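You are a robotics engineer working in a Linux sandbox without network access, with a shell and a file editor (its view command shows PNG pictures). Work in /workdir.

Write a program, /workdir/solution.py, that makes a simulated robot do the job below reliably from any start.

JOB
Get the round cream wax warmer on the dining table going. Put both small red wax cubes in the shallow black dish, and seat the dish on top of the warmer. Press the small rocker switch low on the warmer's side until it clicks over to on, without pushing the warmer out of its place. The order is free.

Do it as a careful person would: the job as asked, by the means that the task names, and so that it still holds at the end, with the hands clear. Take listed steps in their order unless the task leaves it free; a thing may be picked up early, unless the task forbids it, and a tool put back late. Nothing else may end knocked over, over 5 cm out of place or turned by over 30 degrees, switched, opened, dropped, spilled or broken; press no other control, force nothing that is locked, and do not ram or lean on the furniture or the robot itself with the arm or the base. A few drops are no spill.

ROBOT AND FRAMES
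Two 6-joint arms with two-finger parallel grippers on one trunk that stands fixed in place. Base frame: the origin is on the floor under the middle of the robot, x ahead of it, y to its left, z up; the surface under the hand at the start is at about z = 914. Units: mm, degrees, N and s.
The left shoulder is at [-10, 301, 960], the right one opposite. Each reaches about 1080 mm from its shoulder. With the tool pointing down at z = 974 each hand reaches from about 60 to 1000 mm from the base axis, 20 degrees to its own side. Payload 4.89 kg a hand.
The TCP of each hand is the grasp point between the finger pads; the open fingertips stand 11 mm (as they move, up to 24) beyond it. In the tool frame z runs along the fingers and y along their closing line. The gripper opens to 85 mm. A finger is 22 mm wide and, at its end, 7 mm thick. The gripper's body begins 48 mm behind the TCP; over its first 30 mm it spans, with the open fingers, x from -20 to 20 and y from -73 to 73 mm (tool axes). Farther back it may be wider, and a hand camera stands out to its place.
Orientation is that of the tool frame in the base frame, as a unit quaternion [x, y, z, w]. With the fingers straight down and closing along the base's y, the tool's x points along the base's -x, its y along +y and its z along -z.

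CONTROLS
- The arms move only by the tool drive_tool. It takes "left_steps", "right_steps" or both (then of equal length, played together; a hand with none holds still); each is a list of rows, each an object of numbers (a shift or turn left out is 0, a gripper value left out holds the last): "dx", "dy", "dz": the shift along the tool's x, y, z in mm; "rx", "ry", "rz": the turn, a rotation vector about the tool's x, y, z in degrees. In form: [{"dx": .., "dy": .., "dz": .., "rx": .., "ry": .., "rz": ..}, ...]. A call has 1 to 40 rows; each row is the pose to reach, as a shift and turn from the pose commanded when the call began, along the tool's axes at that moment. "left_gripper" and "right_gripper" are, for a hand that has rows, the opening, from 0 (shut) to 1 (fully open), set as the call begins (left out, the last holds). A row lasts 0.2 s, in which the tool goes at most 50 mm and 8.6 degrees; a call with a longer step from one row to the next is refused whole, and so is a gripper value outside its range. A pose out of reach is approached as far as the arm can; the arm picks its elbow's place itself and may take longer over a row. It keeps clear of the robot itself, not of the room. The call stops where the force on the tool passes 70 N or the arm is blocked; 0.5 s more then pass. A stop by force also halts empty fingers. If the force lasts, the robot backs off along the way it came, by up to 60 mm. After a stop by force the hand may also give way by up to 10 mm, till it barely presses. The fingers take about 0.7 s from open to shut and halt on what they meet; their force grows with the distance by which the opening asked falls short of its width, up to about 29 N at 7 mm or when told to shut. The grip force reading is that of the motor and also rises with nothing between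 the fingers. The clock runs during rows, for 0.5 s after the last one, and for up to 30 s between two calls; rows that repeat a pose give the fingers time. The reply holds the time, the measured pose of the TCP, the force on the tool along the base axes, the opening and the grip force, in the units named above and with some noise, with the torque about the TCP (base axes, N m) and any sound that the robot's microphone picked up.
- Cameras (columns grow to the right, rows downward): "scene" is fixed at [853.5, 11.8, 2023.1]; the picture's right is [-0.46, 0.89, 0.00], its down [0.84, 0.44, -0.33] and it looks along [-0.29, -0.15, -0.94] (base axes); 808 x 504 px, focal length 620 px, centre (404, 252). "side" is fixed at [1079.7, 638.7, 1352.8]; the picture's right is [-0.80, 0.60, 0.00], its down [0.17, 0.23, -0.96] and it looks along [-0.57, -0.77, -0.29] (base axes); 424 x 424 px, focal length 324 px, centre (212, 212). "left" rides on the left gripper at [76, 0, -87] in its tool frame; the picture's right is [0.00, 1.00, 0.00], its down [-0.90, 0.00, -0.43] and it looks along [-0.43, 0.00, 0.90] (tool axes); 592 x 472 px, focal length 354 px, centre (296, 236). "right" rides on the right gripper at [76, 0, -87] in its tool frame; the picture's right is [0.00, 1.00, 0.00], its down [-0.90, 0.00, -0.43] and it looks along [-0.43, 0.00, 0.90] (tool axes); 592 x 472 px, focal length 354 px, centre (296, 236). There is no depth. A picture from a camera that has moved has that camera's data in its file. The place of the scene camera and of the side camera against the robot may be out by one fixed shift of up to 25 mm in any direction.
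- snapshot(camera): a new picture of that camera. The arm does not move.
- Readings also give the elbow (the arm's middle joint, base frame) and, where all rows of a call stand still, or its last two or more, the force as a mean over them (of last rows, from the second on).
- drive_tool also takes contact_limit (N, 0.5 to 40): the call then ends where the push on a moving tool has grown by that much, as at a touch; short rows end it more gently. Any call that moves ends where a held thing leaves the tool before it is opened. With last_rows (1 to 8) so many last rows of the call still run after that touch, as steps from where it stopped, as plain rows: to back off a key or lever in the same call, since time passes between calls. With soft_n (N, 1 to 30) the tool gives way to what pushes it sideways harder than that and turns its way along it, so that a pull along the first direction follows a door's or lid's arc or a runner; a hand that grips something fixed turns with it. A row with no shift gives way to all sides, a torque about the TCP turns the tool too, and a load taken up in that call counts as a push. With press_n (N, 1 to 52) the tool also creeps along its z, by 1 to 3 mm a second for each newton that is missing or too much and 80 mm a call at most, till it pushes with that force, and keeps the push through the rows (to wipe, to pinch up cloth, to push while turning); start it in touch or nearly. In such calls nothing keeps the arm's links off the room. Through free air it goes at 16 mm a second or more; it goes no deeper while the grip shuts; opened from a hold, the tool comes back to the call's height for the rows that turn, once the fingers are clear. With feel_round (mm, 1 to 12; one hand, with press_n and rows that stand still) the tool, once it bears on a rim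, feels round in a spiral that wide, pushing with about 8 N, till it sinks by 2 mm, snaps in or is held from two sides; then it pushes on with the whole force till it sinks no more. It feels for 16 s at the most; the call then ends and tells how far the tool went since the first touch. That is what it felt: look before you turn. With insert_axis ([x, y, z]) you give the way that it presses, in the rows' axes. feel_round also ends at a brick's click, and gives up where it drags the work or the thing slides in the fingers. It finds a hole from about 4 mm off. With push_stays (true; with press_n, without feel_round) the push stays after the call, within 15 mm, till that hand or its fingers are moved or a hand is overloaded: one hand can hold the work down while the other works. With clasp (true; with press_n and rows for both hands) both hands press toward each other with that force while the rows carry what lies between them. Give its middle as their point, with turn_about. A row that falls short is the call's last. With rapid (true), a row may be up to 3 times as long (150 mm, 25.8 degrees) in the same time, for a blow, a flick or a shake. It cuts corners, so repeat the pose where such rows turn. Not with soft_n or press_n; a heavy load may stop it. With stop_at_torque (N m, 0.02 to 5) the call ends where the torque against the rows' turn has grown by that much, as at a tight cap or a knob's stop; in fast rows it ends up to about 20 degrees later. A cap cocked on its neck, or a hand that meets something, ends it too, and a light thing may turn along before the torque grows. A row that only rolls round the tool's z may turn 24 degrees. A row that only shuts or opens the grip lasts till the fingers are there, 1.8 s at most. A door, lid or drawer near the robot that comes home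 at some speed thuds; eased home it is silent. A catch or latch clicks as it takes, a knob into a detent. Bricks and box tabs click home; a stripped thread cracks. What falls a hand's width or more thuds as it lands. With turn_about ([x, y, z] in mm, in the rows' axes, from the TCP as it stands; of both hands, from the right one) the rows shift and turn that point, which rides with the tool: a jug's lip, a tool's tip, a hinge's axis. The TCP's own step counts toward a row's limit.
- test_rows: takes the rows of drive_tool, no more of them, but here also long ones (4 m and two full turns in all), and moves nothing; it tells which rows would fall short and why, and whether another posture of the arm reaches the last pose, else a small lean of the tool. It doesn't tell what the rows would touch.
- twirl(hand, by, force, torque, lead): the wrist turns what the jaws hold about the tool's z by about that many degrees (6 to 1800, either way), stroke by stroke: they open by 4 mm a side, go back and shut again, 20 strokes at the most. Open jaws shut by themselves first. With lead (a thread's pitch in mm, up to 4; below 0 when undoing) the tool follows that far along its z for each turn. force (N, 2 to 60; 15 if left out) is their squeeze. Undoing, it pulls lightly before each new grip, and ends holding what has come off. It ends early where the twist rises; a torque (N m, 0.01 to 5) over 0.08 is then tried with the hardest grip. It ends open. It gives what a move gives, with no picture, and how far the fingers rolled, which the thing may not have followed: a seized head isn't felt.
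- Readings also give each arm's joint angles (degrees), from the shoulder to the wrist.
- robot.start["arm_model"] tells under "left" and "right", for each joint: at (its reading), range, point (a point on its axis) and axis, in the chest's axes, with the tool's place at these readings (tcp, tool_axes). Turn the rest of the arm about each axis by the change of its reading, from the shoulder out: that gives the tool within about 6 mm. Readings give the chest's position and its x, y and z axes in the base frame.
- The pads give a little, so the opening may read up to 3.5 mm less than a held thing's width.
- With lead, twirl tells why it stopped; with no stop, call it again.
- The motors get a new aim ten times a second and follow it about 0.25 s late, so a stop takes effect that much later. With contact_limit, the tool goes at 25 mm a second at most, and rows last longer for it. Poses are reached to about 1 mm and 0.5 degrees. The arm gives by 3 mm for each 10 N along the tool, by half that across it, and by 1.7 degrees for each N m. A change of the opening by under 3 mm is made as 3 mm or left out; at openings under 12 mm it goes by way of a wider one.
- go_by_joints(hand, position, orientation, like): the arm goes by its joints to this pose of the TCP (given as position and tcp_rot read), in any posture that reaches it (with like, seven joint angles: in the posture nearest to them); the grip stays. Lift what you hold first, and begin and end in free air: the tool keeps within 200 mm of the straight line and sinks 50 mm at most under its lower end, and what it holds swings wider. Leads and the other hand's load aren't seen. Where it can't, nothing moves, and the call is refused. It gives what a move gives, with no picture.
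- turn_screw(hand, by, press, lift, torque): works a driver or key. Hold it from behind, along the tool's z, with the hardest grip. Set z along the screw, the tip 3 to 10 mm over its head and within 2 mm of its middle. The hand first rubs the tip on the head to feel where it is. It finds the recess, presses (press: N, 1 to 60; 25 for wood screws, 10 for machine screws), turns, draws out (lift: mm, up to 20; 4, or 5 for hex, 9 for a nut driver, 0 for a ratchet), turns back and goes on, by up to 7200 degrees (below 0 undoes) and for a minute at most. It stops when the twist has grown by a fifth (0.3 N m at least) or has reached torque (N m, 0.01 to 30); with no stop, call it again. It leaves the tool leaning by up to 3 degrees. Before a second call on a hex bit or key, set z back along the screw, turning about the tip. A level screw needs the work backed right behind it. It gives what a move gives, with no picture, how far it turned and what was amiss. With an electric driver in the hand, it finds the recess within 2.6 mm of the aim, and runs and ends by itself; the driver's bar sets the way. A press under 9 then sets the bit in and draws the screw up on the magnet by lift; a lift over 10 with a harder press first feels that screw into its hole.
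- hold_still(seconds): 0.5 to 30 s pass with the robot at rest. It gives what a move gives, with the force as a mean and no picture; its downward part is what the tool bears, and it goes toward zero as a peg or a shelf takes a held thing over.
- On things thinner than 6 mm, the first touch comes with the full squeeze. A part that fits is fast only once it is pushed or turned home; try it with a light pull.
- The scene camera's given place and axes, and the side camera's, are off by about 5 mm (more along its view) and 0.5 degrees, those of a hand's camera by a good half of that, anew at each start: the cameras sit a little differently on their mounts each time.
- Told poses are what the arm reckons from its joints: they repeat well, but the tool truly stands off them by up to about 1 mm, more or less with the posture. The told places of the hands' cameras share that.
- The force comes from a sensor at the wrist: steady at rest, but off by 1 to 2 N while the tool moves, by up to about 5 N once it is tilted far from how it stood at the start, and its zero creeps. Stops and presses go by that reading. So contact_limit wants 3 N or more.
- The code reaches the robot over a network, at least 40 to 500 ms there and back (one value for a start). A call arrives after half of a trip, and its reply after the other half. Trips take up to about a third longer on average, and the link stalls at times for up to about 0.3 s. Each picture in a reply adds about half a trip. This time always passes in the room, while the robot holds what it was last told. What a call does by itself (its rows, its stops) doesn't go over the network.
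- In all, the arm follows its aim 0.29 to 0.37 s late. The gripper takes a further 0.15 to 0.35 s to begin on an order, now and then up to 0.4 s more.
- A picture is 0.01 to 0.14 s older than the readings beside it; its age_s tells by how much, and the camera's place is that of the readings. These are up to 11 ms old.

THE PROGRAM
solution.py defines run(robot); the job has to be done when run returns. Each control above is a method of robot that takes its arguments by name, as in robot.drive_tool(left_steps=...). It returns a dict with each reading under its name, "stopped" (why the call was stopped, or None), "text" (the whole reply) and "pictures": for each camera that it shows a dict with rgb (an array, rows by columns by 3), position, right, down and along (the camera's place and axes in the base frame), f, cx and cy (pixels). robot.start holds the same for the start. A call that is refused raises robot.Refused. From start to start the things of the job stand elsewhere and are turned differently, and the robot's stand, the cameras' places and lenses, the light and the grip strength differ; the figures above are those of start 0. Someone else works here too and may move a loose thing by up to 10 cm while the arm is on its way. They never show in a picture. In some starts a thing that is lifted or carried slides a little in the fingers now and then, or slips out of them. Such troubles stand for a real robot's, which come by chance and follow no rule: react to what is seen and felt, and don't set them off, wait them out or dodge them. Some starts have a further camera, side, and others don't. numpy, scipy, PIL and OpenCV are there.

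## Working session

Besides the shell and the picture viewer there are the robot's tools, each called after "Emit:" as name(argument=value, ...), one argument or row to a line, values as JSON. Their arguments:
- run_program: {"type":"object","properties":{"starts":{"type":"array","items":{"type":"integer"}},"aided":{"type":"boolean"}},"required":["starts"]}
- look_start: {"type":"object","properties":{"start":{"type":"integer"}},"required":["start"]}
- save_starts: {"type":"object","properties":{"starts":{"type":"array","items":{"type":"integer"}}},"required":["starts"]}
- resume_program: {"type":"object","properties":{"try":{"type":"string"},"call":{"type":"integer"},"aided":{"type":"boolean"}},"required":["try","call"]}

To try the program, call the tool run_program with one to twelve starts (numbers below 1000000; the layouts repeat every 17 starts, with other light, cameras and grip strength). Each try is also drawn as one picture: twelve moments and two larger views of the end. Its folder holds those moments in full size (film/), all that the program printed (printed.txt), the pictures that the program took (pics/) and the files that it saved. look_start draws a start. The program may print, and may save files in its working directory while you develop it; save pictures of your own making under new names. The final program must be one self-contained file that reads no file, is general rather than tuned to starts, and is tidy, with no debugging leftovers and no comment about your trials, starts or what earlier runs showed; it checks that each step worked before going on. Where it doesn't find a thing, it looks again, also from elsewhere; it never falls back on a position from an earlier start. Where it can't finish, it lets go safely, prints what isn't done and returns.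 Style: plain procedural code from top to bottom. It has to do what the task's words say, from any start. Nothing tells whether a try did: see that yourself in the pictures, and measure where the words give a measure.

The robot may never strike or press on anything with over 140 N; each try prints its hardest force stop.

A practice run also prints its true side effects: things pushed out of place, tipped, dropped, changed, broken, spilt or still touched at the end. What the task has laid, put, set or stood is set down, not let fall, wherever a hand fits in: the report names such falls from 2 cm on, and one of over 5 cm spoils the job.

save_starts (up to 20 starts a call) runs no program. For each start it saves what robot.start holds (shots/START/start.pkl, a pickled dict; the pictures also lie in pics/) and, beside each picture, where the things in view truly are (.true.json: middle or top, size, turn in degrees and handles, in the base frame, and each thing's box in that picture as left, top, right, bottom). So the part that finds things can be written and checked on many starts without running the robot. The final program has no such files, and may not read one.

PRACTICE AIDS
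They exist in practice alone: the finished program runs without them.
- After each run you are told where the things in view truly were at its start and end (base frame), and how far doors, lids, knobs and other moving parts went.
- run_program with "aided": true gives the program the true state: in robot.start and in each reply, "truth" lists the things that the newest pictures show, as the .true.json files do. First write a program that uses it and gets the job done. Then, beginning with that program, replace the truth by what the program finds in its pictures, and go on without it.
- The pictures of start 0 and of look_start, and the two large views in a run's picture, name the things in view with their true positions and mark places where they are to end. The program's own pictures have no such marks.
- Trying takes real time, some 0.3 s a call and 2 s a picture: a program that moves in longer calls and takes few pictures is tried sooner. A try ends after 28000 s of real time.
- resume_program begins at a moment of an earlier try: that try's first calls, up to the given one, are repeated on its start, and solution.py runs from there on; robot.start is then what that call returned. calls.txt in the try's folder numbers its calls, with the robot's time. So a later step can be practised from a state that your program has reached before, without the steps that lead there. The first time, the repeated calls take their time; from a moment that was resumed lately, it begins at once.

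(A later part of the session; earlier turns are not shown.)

```bash
cd /workdir && cat src/c_motion.py
```

```text
# ---------------------------------------------------------------- reach and room

def read_arm(start, hand):
    """An arm's joints and tool in the base frame, as they stand at the start."""
    model = {key: np.array(value, float) for key, value in start["arm_model"][hand].items()}
    chest, axes = np.array(start["chest position"]), np.array(start["chest axes"])
    return SimpleNamespace(at=model["at"], limits=model["range"], points=chest + model["point"] @ axes,
                           axes=model["axis"] @ axes, tcp=chest + model["tcp"] @ axes,
                           tool=(model["tool_axes"] @ axes).T)


def arm_frames(arm, joints):
    """For rows of joint angles: the joints' places and axes, the TCP and the tool's axes."""
    turn, shift = np.tile(np.eye(3), (len(joints), 1, 1)), np.zeros((len(joints), 3))
    points, axes = [], []
    for point, axis, change in zip(arm.points, arm.axes, (joints - arm.at).T):
        points.append(turn @ point + shift)
        axes.append(turn @ axis)
        turn = turn @ turned(change[:, None] * axis)
        shift = points[-1] - turn @ point
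    return np.stack(points, 1), np.stack(axes, 1), turn @ arm.tcp + shift, turn @ arm.tool


def solve_arm(arm, stances):
    """For each stance: the joints' places, and how many degrees the joints keep from their limits."""
    goal, joints = tool_axes(stances[:, 3:]), np.tile(arm.at, (len(stances), 1))
    for _ in range(22):
        points, axes, tcp, tool = arm_frames(arm, joints)
        error = np.hstack([stances[:, :3] - tcp, 300 * Rotation.from_matrix(goal @ tool.swapaxes(1, 2)).as_rotvec()])
        slopes = np.concatenate([np.cross(axes, tcp[:, None] - points), 300 * axes], 2)
        step = slopes @ np.linalg.solve(slopes.swapaxes(1, 2) @ slopes + 600 * np.eye(6), error[..., None])
        joints = joints + np.degrees(step[..., 0]).clip(-18, 18)
    joints[:, -1] = wrap(joints[:, -1])
    spare = np.minimum(joints - arm.limits[:, 0], arm.limits[:, 1] - joints)[:, arm.axes.any(1)].min(1)
    return points, np.where(np.linalg.norm(error, axis=1) < 2, spare, -np.inf)


def arm_balls(points, stances):
    """Balls that cover forearm, wrist, gripper body and hand camera: their middles and radii."""
    body = np.array([(0, 0, -242), (0, 0, -175), (0, 0, -125), (0, 0, -85), (76, 0, -97), (0, 46, -58), (0, -46, -58)])
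    body = stances[:, None, :3] + body @ tool_axes(stances[:, 3:]).swapaxes(1, 2)
    links = np.stack([points[:, 3], points[:, 3:5].mean(1), points[:, 4], points[:, 5]], 1)
    return np.concatenate([links, body], 1), np.array([65, 50, 58, 58, 58, 45, 45, 40, 30, 25, 25])


def finger_balls(opening):
    """Balls that cover the fingers, as rows of middle (tool frame) and radius."""
    gap, tip = opening / 2, fingertip(opening)
    pads = corners((-7, 0, 7), (-gap - 4, gap + 4), tip - np.array([4, 13, 22, 31]))
    knuckles = corners((-6, 6), (-gap - 12, gap + 12), (tip - 46,))
    return np.vstack([np.insert(pads, 3, 4, 1), np.insert(knuckles, 3, 13, 1)])


def obstacles(job, level=TABLE, but=None):
    """All known things higher than level, but one, as upright posts: rows of x, y, top and radius."""
    posts = [(*place + 110 * UP, 55) for place in job.bystanders]
    if job.warmer is not None:
        posts += [(*job.warmer + WARMER_HEIGHT * UP, 68), (*job.warmer, 100)]  # the second is what it stands on
    if job.dish is not None and job.dish is not but:
        rim = job.dish.place + DISH_HEIGHT * UP + (DISH_RADIUS - 2) * unit(np.arange(0, 360, 10))
        posts += [(*point, 2.5) for point in rim]
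    for cube in job.loose + job.inside:
        if cube is not but:
            quarters = cube.place + CUBE_HEIGHT * UP + 9 * unit(cube.yaw + np.arange(45, 360, 90))
            posts += [(*point, 6.5) for point in quarters]
    return np.array([post for post in posts if post[2] > level + 1] + [(0, 0, 0, 0)], float)


def room(job, hand, stances, opening, posts, load=None, spare=16):
    """For each stance: how far arm, hand and load keep from the posts, the table, the parked arm and
    the wall that the warmer is plugged into. Minus infinity where it is out of reach."""
    points, slack = solve_arm(job.arms[hand], stances)
    middles, radii = arm_balls(points, stances)
    gaps = middles[..., 2] - TABLE - radii
    parked, sizes = job.parked_balls[other(hand)]
    gaps = np.minimum(gaps, (np.linalg.norm(middles[:, :, None] - parked, axis=-1) - sizes).min(-1) - radii - 25)
    if job.warmer is not None:
        wall = max(abs(job.warmer[1]), abs(job.arms[hand].points[0, 1])) + 170
        gaps = np.minimum(gaps, wall - np.sign(job.warmer[1]) * middles[..., 1] - radii)
    small = finger_balls(opening) if load is None else np.vstack([finger_balls(opening), load.balls])
    middles = np.concatenate([middles, stances[:, None, :3] + small[:, :3] @ tool_axes(stances[:, 3:]).swapaxes(1, 2)], 1)
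    beside, above = apart(middles[:, :, None], posts) - posts[:, 3], middles[:, :, None, 2] - posts[:, 2]
    near = np.maximum(beside, above).min(-1) - np.append(radii, small[:, 3])
    return np.where(slack > spare, np.minimum(gaps.min(1), near.min(1)), -np.inf)


def choose(job, hand, stances, costs, gaps, ample=20):
    """The cheapest clear stance as (cost, hand, stance) in a list, which is empty if none is clear.
    Tight room and a long turn of the wrist add to the cost."""
    turn = unwound(job, hand, stances)[:, 3] - hand_stance(job, hand)[3]
    costs = costs + 0.08 * np.abs(turn) + 8 * (hand != job.hand) + 80 * (1 - np.clip(gaps / ample, 0, 1)) ** 2
    best = np.where(gaps > 0, costs, np.inf).argmin()
    return [(costs[best], hand, stances[best])] if gaps[best] > 0 else []


def cheapest(options, what):
    if not options:
        raise Setback(f"no hand can get at {what}")
    return min(options, key=lambda option: option[0])[1:]


# ---------------------------------------------------------------- moving

def other(hand):
    return HANDS[1 - HANDS.index(hand)]


def facing(job, hand, place):
    """The compass angle from an arm's base to a place."""
    return bearing(place[..., :3] - job.arms[hand].points[0])


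def unwound(job, hand, stance):
    """The same stance(s), with the yaw counted the way that the wrist can turn."""
    stance, ahead = np.array(stance, float), facing(job, hand, stance)
    stance[..., 3] = ahead + wrap(stance[..., 3] - ahead)
    return stance


def hand_pose(job, hand):
    return np.array(job.now[hand + "_position"], float), Rotation.from_quat(job.now[hand + "_tcp_rot"]).as_matrix()


def hand_stance(job, hand):
    place, axes = hand_pose(job, hand)
    _, _, z, w = Rotation.from_matrix(axes @ TOOL_DOWN).as_quat()
    yaw = 2 * np.degrees(np.arctan2(z, w))
    sway, back, _ = Rotation.from_matrix(turned(-yaw * UP) @ axes @ TOOL_DOWN).as_rotvec(degrees=True)
    return unwound(job, hand, np.append(place, (yaw, -back, sway)))


def send(job, hand, rows, opening=None, **options):
    """One drive_tool call, its rows given as shift and turn. Tells whether it was stopped."""
    options[hand + "_steps"] = [dict(zip(("dx", "dy", "dz", "rx", "ry", "rz"), map(float, row))) for row in rows]
    if opening is not None:
        options[hand + "_gripper"] = min(opening / 85, 1.0)
    job.now = job.robot.drive_tool(**options)
    if job.load and job.now[hand + "_opening"] < job.load.least_opening:
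        name = job.load.name
        unload(job)
        raise Setback(f"the {name} slipped out of the fingers")
    return bool(job.now["stopped"])


def rows_through(job, hand, stances):
    place, axes = hand_pose(job, hand)
    turns = Rotation.from_matrix(axes.T @ tool_axes(stances[:, 3:])).as_rotvec(degrees=True)
    return np.hstack([(stances[:, :3] - place) @ axes, turns])


def set_opening(job, hand, opening):
    send(job, hand, np.zeros((2, 6)), opening)
    return job.now[hand + "_opening"]


def glide(job, hand, goal, opening=None):
    """Go straight to a stance, easing in and out; slower with a load."""
    start, goal = hand_stance(job, hand), unwound(job, hand, goal)
    pace = 28 if job.load else 44
    count = 1 + 1.5 * max(np.linalg.norm((goal - start)[:3]) / pace, np.linalg.norm((goal - start)[3:]) / 6)
    legs = int(np.ceil(count / 37))
    share = np.linspace(0, 1, int(np.ceil(count / legs)) + 1)[1:]
    share = np.append(share ** 2 * (3 - 2 * share), 1)
    for leg in range(legs):
        stances = start + (leg + share[:, None]) / legs * (goal - start)
        if send(job, hand, rows_through(job, hand, stances), opening):
            raise Setback(f"the {hand} arm was stopped: {job.now['stopped']}")
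    if np.linalg.norm(hand_pose(job, hand)[0] - goal[:3]) > 8:
        raise Setback(f"the {hand} arm fell short")


def feel(job, hand, goal, pace=2.0):
    """Creep straight to a stance. Tells whether something was touched on the way."""
    start, goal = hand_stance(job, hand), unwound(job, hand, goal)
    count = int(np.clip(np.linalg.norm((goal - start)[:3]) / pace, 2, 40))
    return send(job, hand, rows_through(job, hand, np.linspace(start, goal, count + 1)[1:]), contact_limit=TOUCH)


def travel(job, hand, goal, opening=None):
    """Go to a stance by the lowest way that is clear, once the other arm is out of the way."""
    if job.hand == other(hand):
        park(job)
    job.hand = hand
    start, goal = hand_stance(job, hand), unwound(job, hand, goal)
    ways = [[start, goal]]
    for level, inset in itertools.product(np.append(max(start[2], goal[2]), TABLE + np.arange(90, 340, 40)), (0, 0.25)):
        bends = [start + share * (goal - start) for share in (inset, 1 - inset)]
        if level >= max(start[2], goal[2]):
            ways.append([start, *(shifted(bend, (level - bend[2]) * UP) for bend in bends), goal])
    widest = max(job.now[hand + "_opening"], opening or 0)
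    for way in ways:
        stances = np.vstack([np.linspace(a, b, 30) for a, b in zip(way, way[1:])])
        gaps = room(job, hand, stances, widest, obstacles(job), job.load, spare=6)
        if gaps.min() > max(min(15, gaps[0], gaps[-1]) - 2, -30):
            for previous, stop in zip(way, way[1:]):
                if np.abs(stop - previous).max() > 0.5 or stop is goal:
                    glide(job, hand, stop, opening)
            return
    raise Setback(f"the {hand} arm has no clear way")


def park_stance(arm):
    return np.array([arm.points[0, 0] + 310, 0.95 * arm.points[0, 1], TABLE + 340, 0, 0, 0])


def park(job):
    if job.hand:
        travel(job, job.hand, park_stance(job.arms[job.hand]), FULLY_OPEN)
        job.hand = None
```

```bash
cd /workdir && cat src/d_job.py src/z_dev.py
```

```text
# ---------------------------------------------------------------- looking

def snap(job, hand):
    """A picture from a hand's camera, with the gripper and any cube in it masked."""
    view = make_view(job.robot.snapshot(camera=hand)["pictures"][hand], job.mounts[hand])
    place, axes = hand_pose(job, hand)
    parts = gripper_parts(job.now[hand + "_opening"])
    if job.load and job.load.name == "cube":
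        parts.append(job.load.offset + corners((-19, 19), (-14, 14), (-25, 7)))
    for part in parts:
        hide(view, place + part @ axes.T)
    return view


def views_of(job, place, distance=120, hand=None):
    """Close pictures of a place from above, each from another side and from higher up."""
    used = []
    for extra in (0, 50, 70):
        options = []
        for arm in [job.hand] if job.load else HANDS:
            angles = corners(facing(job, arm, place) + np.arange(-90, 91, 30), (0, 12, 24, 36, 48), (0,))
            stances = stance_at(place, angles, (15, 0, distance + extra))
            costs = angles[:, 1] + 40 * (hand == other(arm)) + sum(200 * (abs(wrap(angles[:, 0] - yaw)) < 45) for yaw in used)
            options += choose(job, arm, stances, costs, room(job, arm, stances, FULLY_OPEN, obstacles(job), job.load), 40)
        if options:
            arm, stance = cheapest(options, "a view")
            used.append(stance[3])
            travel(job, arm, stance, None if job.load else FULLY_OPEN)
            yield snap(job, arm)


def wide_views(job):
    """Pictures of the whole table: from the scene camera, then from hands held high over it."""
    park(job)
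    view = make_view(job.robot.snapshot(camera="scene")["pictures"]["scene"])
    job.bystanders = [place for place, width in red_blobs(view) if width > 45]
    job.loose = loose_cubes_in(job, view)
    yield view
    for hand, side in zip(HANDS, (1, -1)):
        for x, y, lean in ((480, 90, 0), (700, 110, 15), (740, 330, 15), (480, 330, 0)):
            travel(job, hand, np.array([x, side * y, TABLE + 300, 0, lean, 0]), FULLY_OPEN)
            yield snap(job, hand)


def loose_cubes_in(job, view):
    """Rough cubes for the small red things that a wide picture shows outside the dish."""
    taken = job.bystanders + ([job.dish.place] if job.dish else [])
    blobs = sorted(red_blobs(view), key=lambda blob: abs(blob[1] - CUBE_WIDTH))
    return [SimpleNamespace(place=place, yaw=0.0) for place, width in blobs
            if 12 < width < 45 and all(apart(place, thing) > 55 for thing in taken)]


def see_cubes(job, view, near):
    """Note the cubes that lie on the table round a place, and give them, nearest first."""
    found = [cube for cube in find_cubes(view, at_height(near, TABLE), 135)
             if job.dish is None or apart(cube.place, job.dish.place) > DISH_RADIUS]
    job.loose = found + [old for old in job.loose if apart(old.place, near) > 60
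                         and all(apart(old.place, cube.place) > 45 for cube in found)]
    return found


def see_dish(job, view, near):
    """Note the dish round a place, the cubes in it and those beside it. Tells whether it is there."""
    place = find_dish(view, near, 125 if near[2] < TABLE + 1 else 45)
    if place is not None:
        job.dish = SimpleNamespace(place=place)
        job.inside = find_cubes(view, place + DISH_FLOOR * UP, DISH_RADIUS - 12)[:2]
        if not on_warmer(job):
            see_cubes(job, view, place)
    return place is not None


def on_warmer(job):
    return job.dish.place[2] > TABLE + 1


def warmer_top(job):
    return job.warmer + WARMER_HEIGHT * UP


def locate_warmer(job):
    for wide in wide_views(job):
        job.warmer = guess = find_warmer(wide, np.array([750, 0, TABLE + 50]), 700)
        if guess is not None:
            job.dish_guesses = spot_dishes(wide)
            for view in views_of(job, guess + 45 * UP, 175):
                place = find_warmer(view, guess, 150)
                if place is not None:
                    job.warmer = place
                    return
    job.warmer = None
    raise Setback("the warmer is not to be seen")


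def dish_guesses(job):
    if job.dish:
        yield job.dish.place
    while job.dish_guesses:
        yield job.dish_guesses.pop(0)
    job.dish, job.inside = None, []
    for count, wide in enumerate(wide_views(job)):
        yield from spot_dishes(wide)
        if count == 0:
            yield warmer_top(job)


def locate_dish(job):
    """Take a close look at the dish and at what is in it; look twice if a cube seems to be missing."""
    expected = len(job.inside)
    for guess in dish_guesses(job):
        seen = False
        for view in itertools.islice(views_of(job, guess), 2):
            seen = see_dish(job, view, guess) or seen
            if seen and len(job.inside) >= expected:
                break
        if seen:
            return
    raise Setback("the dish is not to be seen")


def cube_guesses(job):
    yield from sorted(job.loose, key=lambda cube: apart(cube.place, job.dish.place))
    for wide in wide_views(job):
        yield from loose_cubes_in(job, wide)


def locate_cube(job):
    """A cube that lies on the table, from a close look."""
    for guess in cube_guesses(job):
        options = cube_grips(job, guess)
        hand = cheapest(options, "the cube")[0] if options else None
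        for view in itertools.islice(views_of(job, guess.place, hand=hand), 2):
            found = see_cubes(job, view, guess.place)
            if found:
                return found[0]
    raise Setback("a cube is not to be seen")


# ---------------------------------------------------------------- holding and setting down

def make_load(name, place, stance):
    """A cube or the dish as it rides in the hand when it is gripped at a place in a stance."""
    if name == "cube":
        middles, radius = place + 8 * UP + 6.5 * unit(stance[3] + np.arange(45, 360, 90)), 8
    else:
        middles, radius = place + 10 * UP + (DISH_RADIUS - 9) * unit(np.arange(0, 360, 24)), 10
    axes = tool_axes(stance[3:])
    return SimpleNamespace(name=name, offset=(place - stance[:3]) @ axes, tilt=stance[4:],
                           balls=np.insert((middles - stance[:3]) @ axes, 3, radius, 1),
                           least_opening=14 if name == "cube" else 2.5,
                           release=CUBE_RELEASE if name == "cube" else DISH_OPENING)


def load_place(job):
    place, axes = hand_pose(job, job.hand)
    return place + axes @ job.load.offset


def load_stances(load, places, yaws):
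    """The stances that hold a load level at the places, with these yaws."""
    return stance_at(places, np.column_stack([yaws, np.tile(load.tilt, (len(yaws), 1))]), load.offset)


def grip(job, hand, name, place, widest):
    """Shut the fingers on a thing and lift it, if the opening shows that it is between them."""
    stance = hand_stance(job, hand)
    load = make_load(name, place, stance)
    if not load.least_opening < set_opening(job, hand, 0) < widest:
        set_opening(job, hand, CUBE_OPENING if name == "cube" else DISH_OPENING)
        raise Setback(f"the fingers did not get the {name}")
    job.load = load
    if name == "dish":
        job.dish, job.inside = None, []
    glide(job, hand, shifted(stance, CARRY * UP))


def unload(job):
    """The hand is empty now: note where its load is to be looked for."""
    place, name, job.load = load_place(job), job.load.name, None
    if name == "dish":
        seated = apart(place, job.warmer) < DISH_RADIUS
        job.dish = SimpleNamespace(place=at_height(place, warmer_top(job)[2] if seated else TABLE))
    elif job.dish is None or apart(place, job.dish.place) > DISH_RADIUS:
        job.loose.append(SimpleNamespace(place=at_height(place, TABLE), yaw=hand_stance(job, job.hand)[3]))


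def lower(job, goal):
    """Lower the load onto what is under it. Gives how far above the goal it touched."""
    travel(job, job.hand, shifted(goal, (CARRY - 6) * UP))
    height = np.inf
    for _ in range(3):
        if not feel(job, job.hand, shifted(goal, -8 * UP), 1.5):
            glide(job, job.hand, shifted(goal, CARRY * UP))
            raise Setback(f"there is nothing under the {job.load.name}")
        previous, height = height, hand_stance(job, job.hand)[2] - goal[2]
        if height < 4 or previous - height < 2:
            break
    return height


def release(job):
    opening = job.load.release
    unload(job)
    set_opening(job, job.hand, opening)
    glide(job, job.hand, backed(hand_stance(job, job.hand), HOVER))


def set_aside(job):
    """Set the load down on a free part of the table that both hands reach with ease."""
    spots = corners((580, 640, 700), np.arange(-120, 121, 60), (TABLE,)).repeat(7, 0)
    yaws = facing(job, job.hand, spots) + np.tile(np.arange(-120, 121, 40), len(spots) // 7)
    stances = load_stances(job.load, spots, yaws)
    gaps = room(job, job.hand, stances, job.load.release, obstacles(job), job.load)
    _, goal = cheapest(choose(job, job.hand, stances, 0.08 * apart(spots, load_place(job)), gaps, 50), "a free spot")
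    lower(job, goal)
    release(job)


def let_go(job):
    """After a setback: set down what is held and draw the hand back."""
    if job.load:
        try:
            set_aside(job)
        except Setback:
            while job.load and load_place(job)[2] > TABLE - 5:
                if feel(job, job.hand, shifted(hand_stance(job, job.hand), -40 * UP)):
                    release(job)
    elif job.hand:
        feel(job, job.hand, backed(hand_stance(job, job.hand), 30), 5.0)


# ---------------------------------------------------------------- the cubes

def cube_grip(place, angles):
    """Stances with the fingertips round a cube, just clear of what it lies on."""
    low_corner = 11 * np.sin(np.radians(angles[..., 1:2]))
    return stance_at(place + (2.5 + low_corner) * UP, angles, (0, 0, fingertip(CUBE_WIDTH)))


def slots(job, hand, load):
    """The best stance for setting a held cube into the dish, to one side of its middle."""
    if load.tilt[0] > 15:
        return []
    yaws, offsets, _ = corners(np.arange(0, 360, 15), (-21, -16, 16, 21), (0,)).T
    floor = job.dish.place + DISH_FLOOR * UP
    stances = load_stances(load, floor + offsets[:, None] * unit(yaws), yaws)
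    posts = obstacles(job, job.dish.place[2])
    gaps = np.minimum(*(room(job, hand, shifted(stances, lift * UP), CUBE_RELEASE, posts, load) for lift in (0, HOVER)))
    costs = np.abs(offsets) + 0.1 * np.abs(wrap(yaws - facing(job, hand, floor)))
    return choose(job, hand, stances, costs, gaps, 6)


def cube_grips(job, cube):
    """The best grips on a cube; those from which it can go straight into the dish come cheaper."""
    options, posts = [], obstacles(job, cube.place[2], cube)
    for hand, lean in itertools.product(HANDS, (0, 12, 24, 36, 46)):
        angles = corners(cube.yaw + np.arange(0, 360, 90), (lean,), (0,))
        grips = cube_grip(cube.place, angles)
        gaps = np.minimum(*(room(job, hand, backed(grips, back), CUBE_OPENING, posts) for back in (0, HOVER + 10)))
        if gaps.max() > 0:
            direct = slots(job, hand, make_load("cube", cube.place, grips[0]))
            costs = lean + 100 * (not direct) + 0.1 * np.abs(wrap(angles[:, 0] - facing(job, hand, cube.place)))
            options += choose(job, hand, grips, costs, gaps)
    return options


def follow_cube(job, cube):
    """Look at a cube again. Gives it as it lies now, and whether that is where it was."""
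    if cube.place[2] > TABLE + 1:
        found = find_cubes(snap(job, job.hand), cube.place, DISH_RADIUS)
        job.inside = found[:1]
    else:
        found = see_cubes(job, snap(job, job.hand), cube.place)
    return (found[0], apart(found[0].place, cube.place) < 4) if found else (None, False)


def take_cube(job, cube):
    for _ in range(6):
        hand, stance = cheapest(cube_grips(job, cube), "the cube")
        travel(job, hand, backed(stance, HOVER), CUBE_OPENING)
        cube, still = follow_cube(job, cube)
        if still:
            stance = cube_grip(cube.place, stance[3:] + (wrap(cube.yaw - stance[3], 90), 0, 0))
            glide(job, hand, backed(stance, 25))
            if not feel(job, hand, stance, 3.0):
                cube, still = follow_cube(job, cube)
                if still:
                    job.loose, job.inside = ([c for c in cubes if c is not cube] for cubes in (job.loose, job.inside))
                    grip(job, hand, "cube", cube.place, CUBE_RELEASE - 3)
                    return
            glide(job, hand, backed(stance, HOVER))
        cube = cube or locate_cube(job)
    raise Setback("the cube could not be taken")


def follow_dish(job):
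    """Look at the dish again, from elsewhere if need be. Tells whether it is where it was."""
    before = job.dish.place
    if see_dish(job, snap(job, job.hand), before):
        return apart(job.dish.place, before) < 4
    if not any(see_dish(job, view, before) for view in views_of(job, before, 150)):
        raise Setback("the dish is not where it was")
    return False


def dish_is_still(job):
    """With the fingers down at the dish: whether its rim is where it was seen."""
    place = find_dish(snap(job, job.hand), job.dish.place, 15)
    return place is not None and apart(place, job.dish.place) < 4


def put_in_dish(job):
    hand = job.hand
    for _ in range(6):
        _, slot = cheapest(slots(job, hand, job.load), "the dish")
        travel(job, hand, stance_at(job.dish.place, slot[3:], (45, 0, 110)))
        if follow_dish(job):
            _, slot = cheapest(slots(job, hand, job.load), "the dish")
            if lower(job, slot) < 10 and dish_is_still(job):
                job.inside.append(SimpleNamespace(place=load_place(job), yaw=slot[3]))
                release(job)
                return
            glide(job, hand, shifted(slot, HOVER * UP))
    raise Setback("the cube could not be set into the dish")


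def add_cube(job):
    """Bring a cube into the dish; by way of the table if the hand that gets it can't reach the dish."""
    in_the_way = [cube for cube in job.inside if apart(cube.place, job.dish.place) < 8]
    for _ in range(3):
        take_cube(job, in_the_way.pop() if in_the_way else locate_cube(job))
        if slots(job, job.hand, job.load):
            put_in_dish(job)
            return
        set_aside(job)
    raise Setback("no hand gets a cube into the dish")


# ---------------------------------------------------------------- the dish

def dish_pinch(place, angles):
    """Stances with one finger inside the dish's wall and one outside, both along its slope."""
    inward = unit(angles[..., 0] + 90 * np.sign(angles[..., 2]))
    return stance_at(place - (DISH_RADIUS - 5) * inward + 6.3 * UP, angles, (0, 0, fingertip(8)))


def dish_pinches(job, hands):
    options, posts = [], obstacles(job, job.dish.place[2], job.dish)
    angles = corners(np.arange(0, 360, 10), (0,), (-DISH_FLARE, DISH_FLARE))
    pinches = dish_pinch(job.dish.place, angles)
    for hand in hands:
        gaps = np.minimum(*(room(job, hand, backed(pinches, back), DISH_OPENING, posts) for back in (0, HOVER + 10)))
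        off_side = wrap(bearing(job.dish.place - pinches[:, :3]) - facing(job, hand, job.dish.place))
        off_yaw = wrap(angles[:, 0] - facing(job, hand, job.dish.place))
        options += choose(job, hand, pinches, 0.1 * np.abs(off_side) + 0.05 * np.abs(off_yaw), gaps, 12)
    return options


def take_dish(job, hands):
    for _ in range(6):
        hand, stance = cheapest(dish_pinches(job, hands), "the dish")
        travel(job, hand, backed(stance, HOVER), DISH_OPENING)
        if follow_dish(job):
            hand, stance = cheapest(dish_pinches(job, [hand]), "the dish")
            travel(job, hand, backed(stance, 25))
            if not feel(job, hand, stance, 2.5) and dish_is_still(job):
                grip(job, hand, "dish", job.dish.place, 13)
                return
            glide(job, hand, backed(stance, HOVER))
    raise Setback("the dish could not be taken")


def check_warmer(job, view):
    """Correct the warmer's place from a picture of it with the dish on top."""
    place, share = fit_warmer([view], job.warmer, slack=(60, 60, 0.1))
    if share > 0.3:
        job.warmer = place


def seat_dish(job):
    """Carry the held dish low to the warmer, lift it over and set it on the middle of the top."""
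    hand, yaws = job.hand, np.arange(0, 360, 10)
    seats = load_stances(job.load, warmer_top(job), yaws)
    gaps = room(job, hand, shifted(seats, CARRY * UP), DISH_OPENING, obstacles(job), job.load)
    off_side = wrap(bearing(job.warmer - seats[:, :3]) - bearing(job.warmer))
    _, seat = cheapest(choose(job, hand, seats, 0.5 * np.abs(off_side), gaps), "the warmer's top")
    if apart(load_place(job), job.warmer) > 230:
        beside = at_height(job.warmer - 175 * unit(bearing(job.warmer)), TABLE + CARRY)
        travel(job, hand, stance_at(beside, seat[3:], job.load.offset))
    for _ in range(4):
        lower(job, seat)
        view = snap(job, hand)
        check_warmer(job, view)
        place = find_dish(view, at_height(load_place(job), warmer_top(job)[2]), 25)
        if place is None or apart(place, job.warmer) < SEAT_TOLERANCE / 2:
            break
        seat = shifted(seat, warmer_top(job) - place)
    release(job)


def load_warmer(job):
    """Step by step, and checking each step on the dish, until it sits on the warmer with both cubes."""
    warmer_hand = min(HANDS, key=lambda hand: apart(job.arms[hand].points[0], job.warmer))
    for _ in range(10):
        locate_dish(job)
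        over = np.append(job.dish.place + 90 * UP, (facing(job, warmer_hand, job.dish.place), 0, 0))
        handy = on_warmer(job) or solve_arm(job.arms[warmer_hand], over[None])[1][0] > 18
        if len(job.inside) < 2 and handy:
            add_cube(job)
        elif on_warmer(job) and apart(job.dish.place, job.warmer) < SEAT_TOLERANCE:
            return
        elif len(job.inside) == 2 and dish_pinches(job, [warmer_hand]):
            take_dish(job, [warmer_hand])
            seat_dish(job)
        else:
            take_dish(job, HANDS)
            set_aside(job)
    raise Setback("the dish keeps needing more work")


# ---------------------------------------------------------------- the switch

def side_stance(job, azimuth, distance, lean):
    spot = job.warmer + PIVOT_RADIUS * unit(azimuth) + PIVOT_HEIGHT * UP
    return stance_at(spot, (azimuth + 180, lean, 0), (0, 0, distance))


def side_view(job, stance):
    """A picture from a stance beside the warmer, or None if the arm has no room there."""
    if room(job, job.hand, stance[None], FULLY_OPEN, obstacles(job))[0] < 3:
        return None
    travel(job, job.hand, stance, FULLY_OPEN)
    return snap(job, job.hand)


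def locate_switch(job):
    """Look at the warmer's side from pairs of places until the switch shows, then from right before it."""
    for turns in ((-20, 20), (55, 20), (-55, -20), (90, 55), (-90, -55)):
        views = [side_view(job, side_stance(job, bearing(-job.warmer) + turn, 135, 48)) for turn in turns]
        views = [view for view in views if view]
        switch = find_switch(views, job.warmer) if views else None
        front = side_view(job, side_stance(job, switch.azimuth, 75, 54)) if switch and switch.score > 0.45 else None
        if front:
            switch = find_switch(views + [front], job.warmer)
            if switch.score > 0.5:
                return switch
    raise Setback("the switch is not to be seen")


def switch_on(job):
    """Press the lever over with a finger on either side of it, so that the warmer takes no push."""
    switch = locate_switch(job)
    if switch.angle > LEVER_ON - 6:
        return
    hand, outward = job.hand, unit(switch.azimuth)
    hold = stance_at(switch.pivot + 4 * outward + UP, (switch.azimuth + 180, 64, 0), (-11, 0, fingertip(8) - 1))
    glide(job, hand, shifted(hold, 30 * outward), LEVER_OPENING)
    feel(job, hand, hold, 1.5)
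    if np.linalg.norm(hand_pose(job, hand)[0] - hold[:3]) > 4 or not 2.5 < set_opening(job, hand, 0) < 9:
        set_opening(job, hand, LEVER_OPENING)
        glide(job, hand, shifted(hold, 30 * outward))
        raise Setback("the fingers did not get the switch")
    place, axes = hand_pose(job, hand)
    hinge = unit(switch.azimuth - 90) @ axes
    swing = np.linspace(0, LEVER_ON - LEVER_OFF + 3, 9)[1:, None] * np.append((0, 0, 0), hinge)
    send(job, hand, swing, turn_about=[float(v) for v in (switch.pivot + UP - place) @ axes])
    clicked = "click" in str(job.now.get("heard"))
    set_opening(job, hand, CUBE_OPENING)
    glide(job, hand, side_stance(job, switch.azimuth, 140, 42), FULLY_OPEN)
    after = find_switch([snap(job, hand)], job.warmer)
    if not (after.angle > LEVER_ON - 8 if after.score > 0.5 else clicked):
        raise Setback("the switch did not stay on")


# ---------------------------------------------------------------- the job

def begin(robot):
    """What the program knows and keeps track of; both hands end up parked with their cameras measured."""
    job = SimpleNamespace(robot=robot, now=robot.start, arms={}, mounts={}, parked_balls={}, hand=None, load=None,
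                          warmer=None, dish=None, dish_guesses=[], inside=[], loose=[], bystanders=[])
    for hand in HANDS:
        arm = job.arms[hand] = read_arm(robot.start, hand)
        stances = park_stance(arm)[None]
        middles, radii = arm_balls(solve_arm(arm, stances)[0], stances)
        job.parked_balls[hand] = middles[0], radii
        job.mounts[hand] = fit_mount(robot.start["pictures"][hand], hand_pose(job, hand))
    for hand in HANDS:
        glide(job, hand, park_stance(job.arms[hand]), FULLY_OPEN)
        if job.mounts[hand] is None:
            mount = fit_mount(robot.snapshot(camera=hand)["pictures"][hand], hand_pose(job, hand))
            job.mounts[hand] = np.zeros(6) if mount is None else mount
    return job


def run(robot):
    job = begin(robot)
    steps = [(locate_warmer, "finding the warmer"),
             (load_warmer, "putting both cubes in the dish and seating it on the warmer"),
             (switch_on, "switching the warmer on")]
    setbacks = 0
    while steps and setbacks < 10:
        try:
            steps[0][0](job)
            steps.pop(0)
        except (Setback, robot.Refused) as trouble:
            setbacks += 1
            print(f"Setback: {trouble}")
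            try:
                let_go(job)
            except (Setback, robot.Refused) as trouble:
                print(f"Setback while letting go: {trouble}")
    print("Not done: " + "; ".join(name for _, name in steps) if steps else "Done: the warmer is loaded and on.")


# ================= DEV LOGGING (not in the final file)
import time as _time, functools as _ft
_log = open('log.txt', 'w'); import builtins; _print = builtins.print
def _p(*a): _print(*a, file=_log, flush=True)
np.set_printoptions(precision=1, suppress=True, linewidth=220)
_S = dict(calls=0, pics=0, depth=0, last={})
class _Spy:
    def __init__(s, r): s._r = r; s.start = r.start; s.Refused = r.Refused; _truth(r.start)
    def drive_tool(s, **k):
        o = s._r.drive_tool(**k); _S['calls'] += 1
        h = 'left' if 'left_steps' in k else 'right'
        _p('  '*_S['depth'] + f"#{_S['calls']} t={o['clock']:.1f} {h[0].upper()} n={len(k[h+'_steps'])} at", np.array(o[h+'_position']), 'F', np.array(o[h+'_ft_force']), 'op', o[h+'_opening'], 'c' if 'contact_limit' in k else '', (o['stopped'] or '')[:90], o.get('heard') or '')
        _truth(o); return o
    def snapshot(s, **k):
        o = s._r.snapshot(**k); _S['calls'] += 1; _S['pics'] += 1
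        _p('  '*_S['depth'] + f"#{_S['calls']} PIC {_S['pics']} {k['camera']}"); _truth(o); _S['truth'] = o.get('truth'); return o
def _truth(o):
    t = o.get('truth')
    if t:
        items = [(f"{x['name'].replace('wax ','')} {x['centre']}" + (f" z{x['foot_top_z']} y{x['yaw']}" if 'foot_top_z' in x else f" now {x.get('now')}")).replace('.0','') for x in t if x['name'] in ('wax cube','wax dish','wax warmer','wax warmer switch')]
        new = [i for i in items if i not in _S['last']]; _S['last'].update(dict.fromkeys(items))
        if new: _p('  '*_S['depth'] + '   truth:', '; '.join(new))
def _fmt(v):
    if isinstance(v, SimpleNamespace): return '<' + ' '.join(f"{k}={_fmt(x)}" for k, x in vars(v).items() if k in ('place','yaw','score','pivot','azimuth','angle')) + '>'
    if isinstance(v, (list, tuple)): return '[' + ', '.join(_fmt(x) for x in v) + ']'
    if isinstance(v, (float, np.floating)): return f"{v:.2f}"
    return str(v)
def _wrap(name, enter):
    f = globals()[name]
    @_ft.wraps(f)
    def g(*a, **k):
        if enter: _p('  '*_S['depth'] + '>' + name); _S['depth'] += 1
        t = _time.process_time()
        try: r = f(*a, **k)
        finally:
            if enter: _S['depth'] -= 1
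        if r is not None or not enter: _p('  '*_S['depth'] + f" {name} -> {_fmt(r)} ({_time.process_time()-t:.2f}s)")
        return r
    globals()[name] = g
for _n in ('locate_warmer','locate_dish','locate_cube','take_cube','put_in_dish','take_dish','seat_dish','set_aside','let_go','locate_switch','switch_on','park','lower','release','grip'):
    if _n in globals(): _wrap(_n, True)
for _n in ('find_cubes','find_dish','find_warmer','find_switch','spot_dishes','red_blobs','fit_mount','cheapest'):
    if _n in globals(): _wrap(_n, False)
import pickle as _pk, traceback as _tb
_recs = []; _snap = snap
def snap(job, hand):
    v = _snap(job, hand)
    _recs.append(dict(n=_S['pics'], hand=hand, mount=job.mounts[hand], pose=hand_pose(job, hand), opening=job.now[hand + '_opening'],
        load=job.load and vars(job.load), truth=_S['truth'], stack=[f.name for f in _tb.extract_stack()][-7:-1], warmer=job.warmer, dish=job.dish and job.dish.place))
    _pk.dump(_recs, open('recs.pkl', 'wb')); return v
def print(*a): _print(*a); _p('!!', *a)
_run = run
def run(robot):
    _run(_Spy(robot))
```

```bash
cd /workdir && cat recs.py t5.py pics.py mont.py summ.py && ls runs && ls runs/014_start12 && cp -r src src_bak1
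```

```text
import pickle,glob,numpy as np,os
from types import SimpleNamespace
from viz import load
import final as F
def records(pattern):
    for d in sorted(glob.glob(f'runs/{pattern}')):
        if not os.path.exists(d+'/recs.pkl'): continue
        files=sorted([x for x in glob.glob(f'{d}/pics/*.png') if '/000_' not in x],key=lambda x:int(x.split('/')[-1].split('_')[0]))
        for r in pickle.load(open(d+'/recs.pkl','rb')):
            if r['n']<=len(files) and r['truth']:
                r['file']=files[r['n']-1]; r['run']=d[5:]; yield r
def view_of(r):
    pic=load(r['file'])
    job=SimpleNamespace(robot=SimpleNamespace(snapshot=lambda camera:{'pictures':{camera:pic}}),mounts={r['hand']:r['mount']},load=r['load'] and SimpleNamespace(**r['load']),
        now={r['hand']+'_position':r['pose'][0],r['hand']+'_tcp_rot':F.Rotation.from_matrix(r['pose'][1]).as_quat(),r['hand']+'_opening':r['opening']})
    return F.snap(job,r['hand'])
def things(r,name): return [t for t in r['truth'] if t['name']==name]
def place(t): return np.array([*t['centre'][:2],t['foot_top_z'][0]],float)
from recs import *
from final import *
import collections
np.set_printoptions(precision=2,suppress=True,linewidth=220)
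prof=collections.defaultdict(list)
radii=np.arange(36,52.1,.5)
for r in records('014*'):
    d=things(r,'wax dish')
    if not d or not any(s in r['stack'] for s in('locate_dish','follow_dish','dish_is_still')): continue
    if d[0]['foot_top_z'][1]-d[0]['foot_top_z'][0]>20.5: continue
    v=view_of(r); p=place(d[0])
    kind=('low' if 'dish_is_still' in r['stack'] else 'follow' if 'follow_dish' in r['stack'] else 'look')+('W' if p[2]>950 else '')+('+cube' if r['load'] else '')
    g=np.log(blur(v.grey,.6)+12)
    a=np.arange(0,360,3); P=p+20*UP+radii[:,None,None]*unit(a)[None]
    px=project(v,P); I=sample(g,px); vis=sample(v.free,px).min(0)>.99
    if vis.sum()<20: continue
    I=I[:,vis]; G=np.gradient(I,axis=0)/.5; L=-np.gradient(G,axis=0)/.5
    prof[kind].append([ (G**2/(G**2+.04**2)).mean(1), (G/np.sqrt(G**2+.04**2)).mean(1),(L/(np.abs(L)+.03)).mean(1)])
print(radii)
for k,v in prof.items():
    v=np.array(v); print(k,len(v)); 
    for row in v.mean(0): print('  ',' '.join(f'{x:5.2f}' for x in row))
"""pics.py run n... -> file names of the n-th pictures taken by the program"""
import sys,glob
def pic(run,n):
    f=sorted([x for x in glob.glob(f'runs/{run}/pics/*.png') if '/000_' not in x],key=lambda x:int(x.split('/')[-1].split('_')[0])); return f[n-1]
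if __name__=='__main__': print(' '.join(pic(sys.argv[1],int(n)) for n in sys.argv[2:]))
import sys,cv2,numpy as np
out,cols,scale=sys.argv[1],int(sys.argv[2]),float(sys.argv[3])
ims=[]
for f in sys.argv[4:]:
    im=cv2.imread(f); im=cv2.resize(im,None,fx=scale,fy=scale,interpolation=cv2.INTER_AREA)
    cv2.putText(im,'/'.join(f.split('/')[-3:]).replace('pics/','')[:-4],(4,14),0,.45,(0,255,0),1); ims.append(im)
h=max(i.shape[0] for i in ims);w=max(i.shape[1] for i in ims)
ims=[cv2.copyMakeBorder(i,0,h-i.shape[0],0,w-i.shape[1],0) for i in ims]
while len(ims)%cols: ims.append(np.zeros_like(ims[0]))
cv2.imwrite(out,np.vstack([np.hstack(ims[j:j+cols]) for j in range(0,len(ims),cols)]),[1,92])
import pickle,json,glob,sys,numpy as np
for i in map(int,sys.argv[1:]):
    s=pickle.load(open(f'shots/{i}/start.pkl','rb'))
    t=json.load(open(f'shots/{i}/pics/000_scene.true.json'))['things']
    print(i,list(s['pictures']),'L',s['left_position'],'R',s['right_position'],'chest',s['chest position'], 'f',[p['f'] for p in s['pictures'].values()])
    print('    scene',s['pictures']['scene']['position'],s['pictures']['scene']['along'])
    for o in t:
        if 'size' in o: print('    ',o['name'],o['centre'],o['size'],o['yaw'],o['foot_top_z'],'box' in o)
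        else: print('    ',o['name'],o['centre'],o['handles'],o['axis'],o['pivot'],o['now'],o['shut_open'],'box' in o)
002_start0
004_start2
005_start2
006_start2
007_start2
008_start2
009_start2
010_start2
011_start2
012_start1
013_start0
013_start2
013_start3
013_start4
013_start5
013_start6
014_start10
014_start11
014_start12
014_start13
014_start14
014_start15
014_start16
014_start6
014_start7
014_start8
014_start9
calls.txt
film
film.png
log.txt
pics
printed.txt
recs.pkl
solution.py
```

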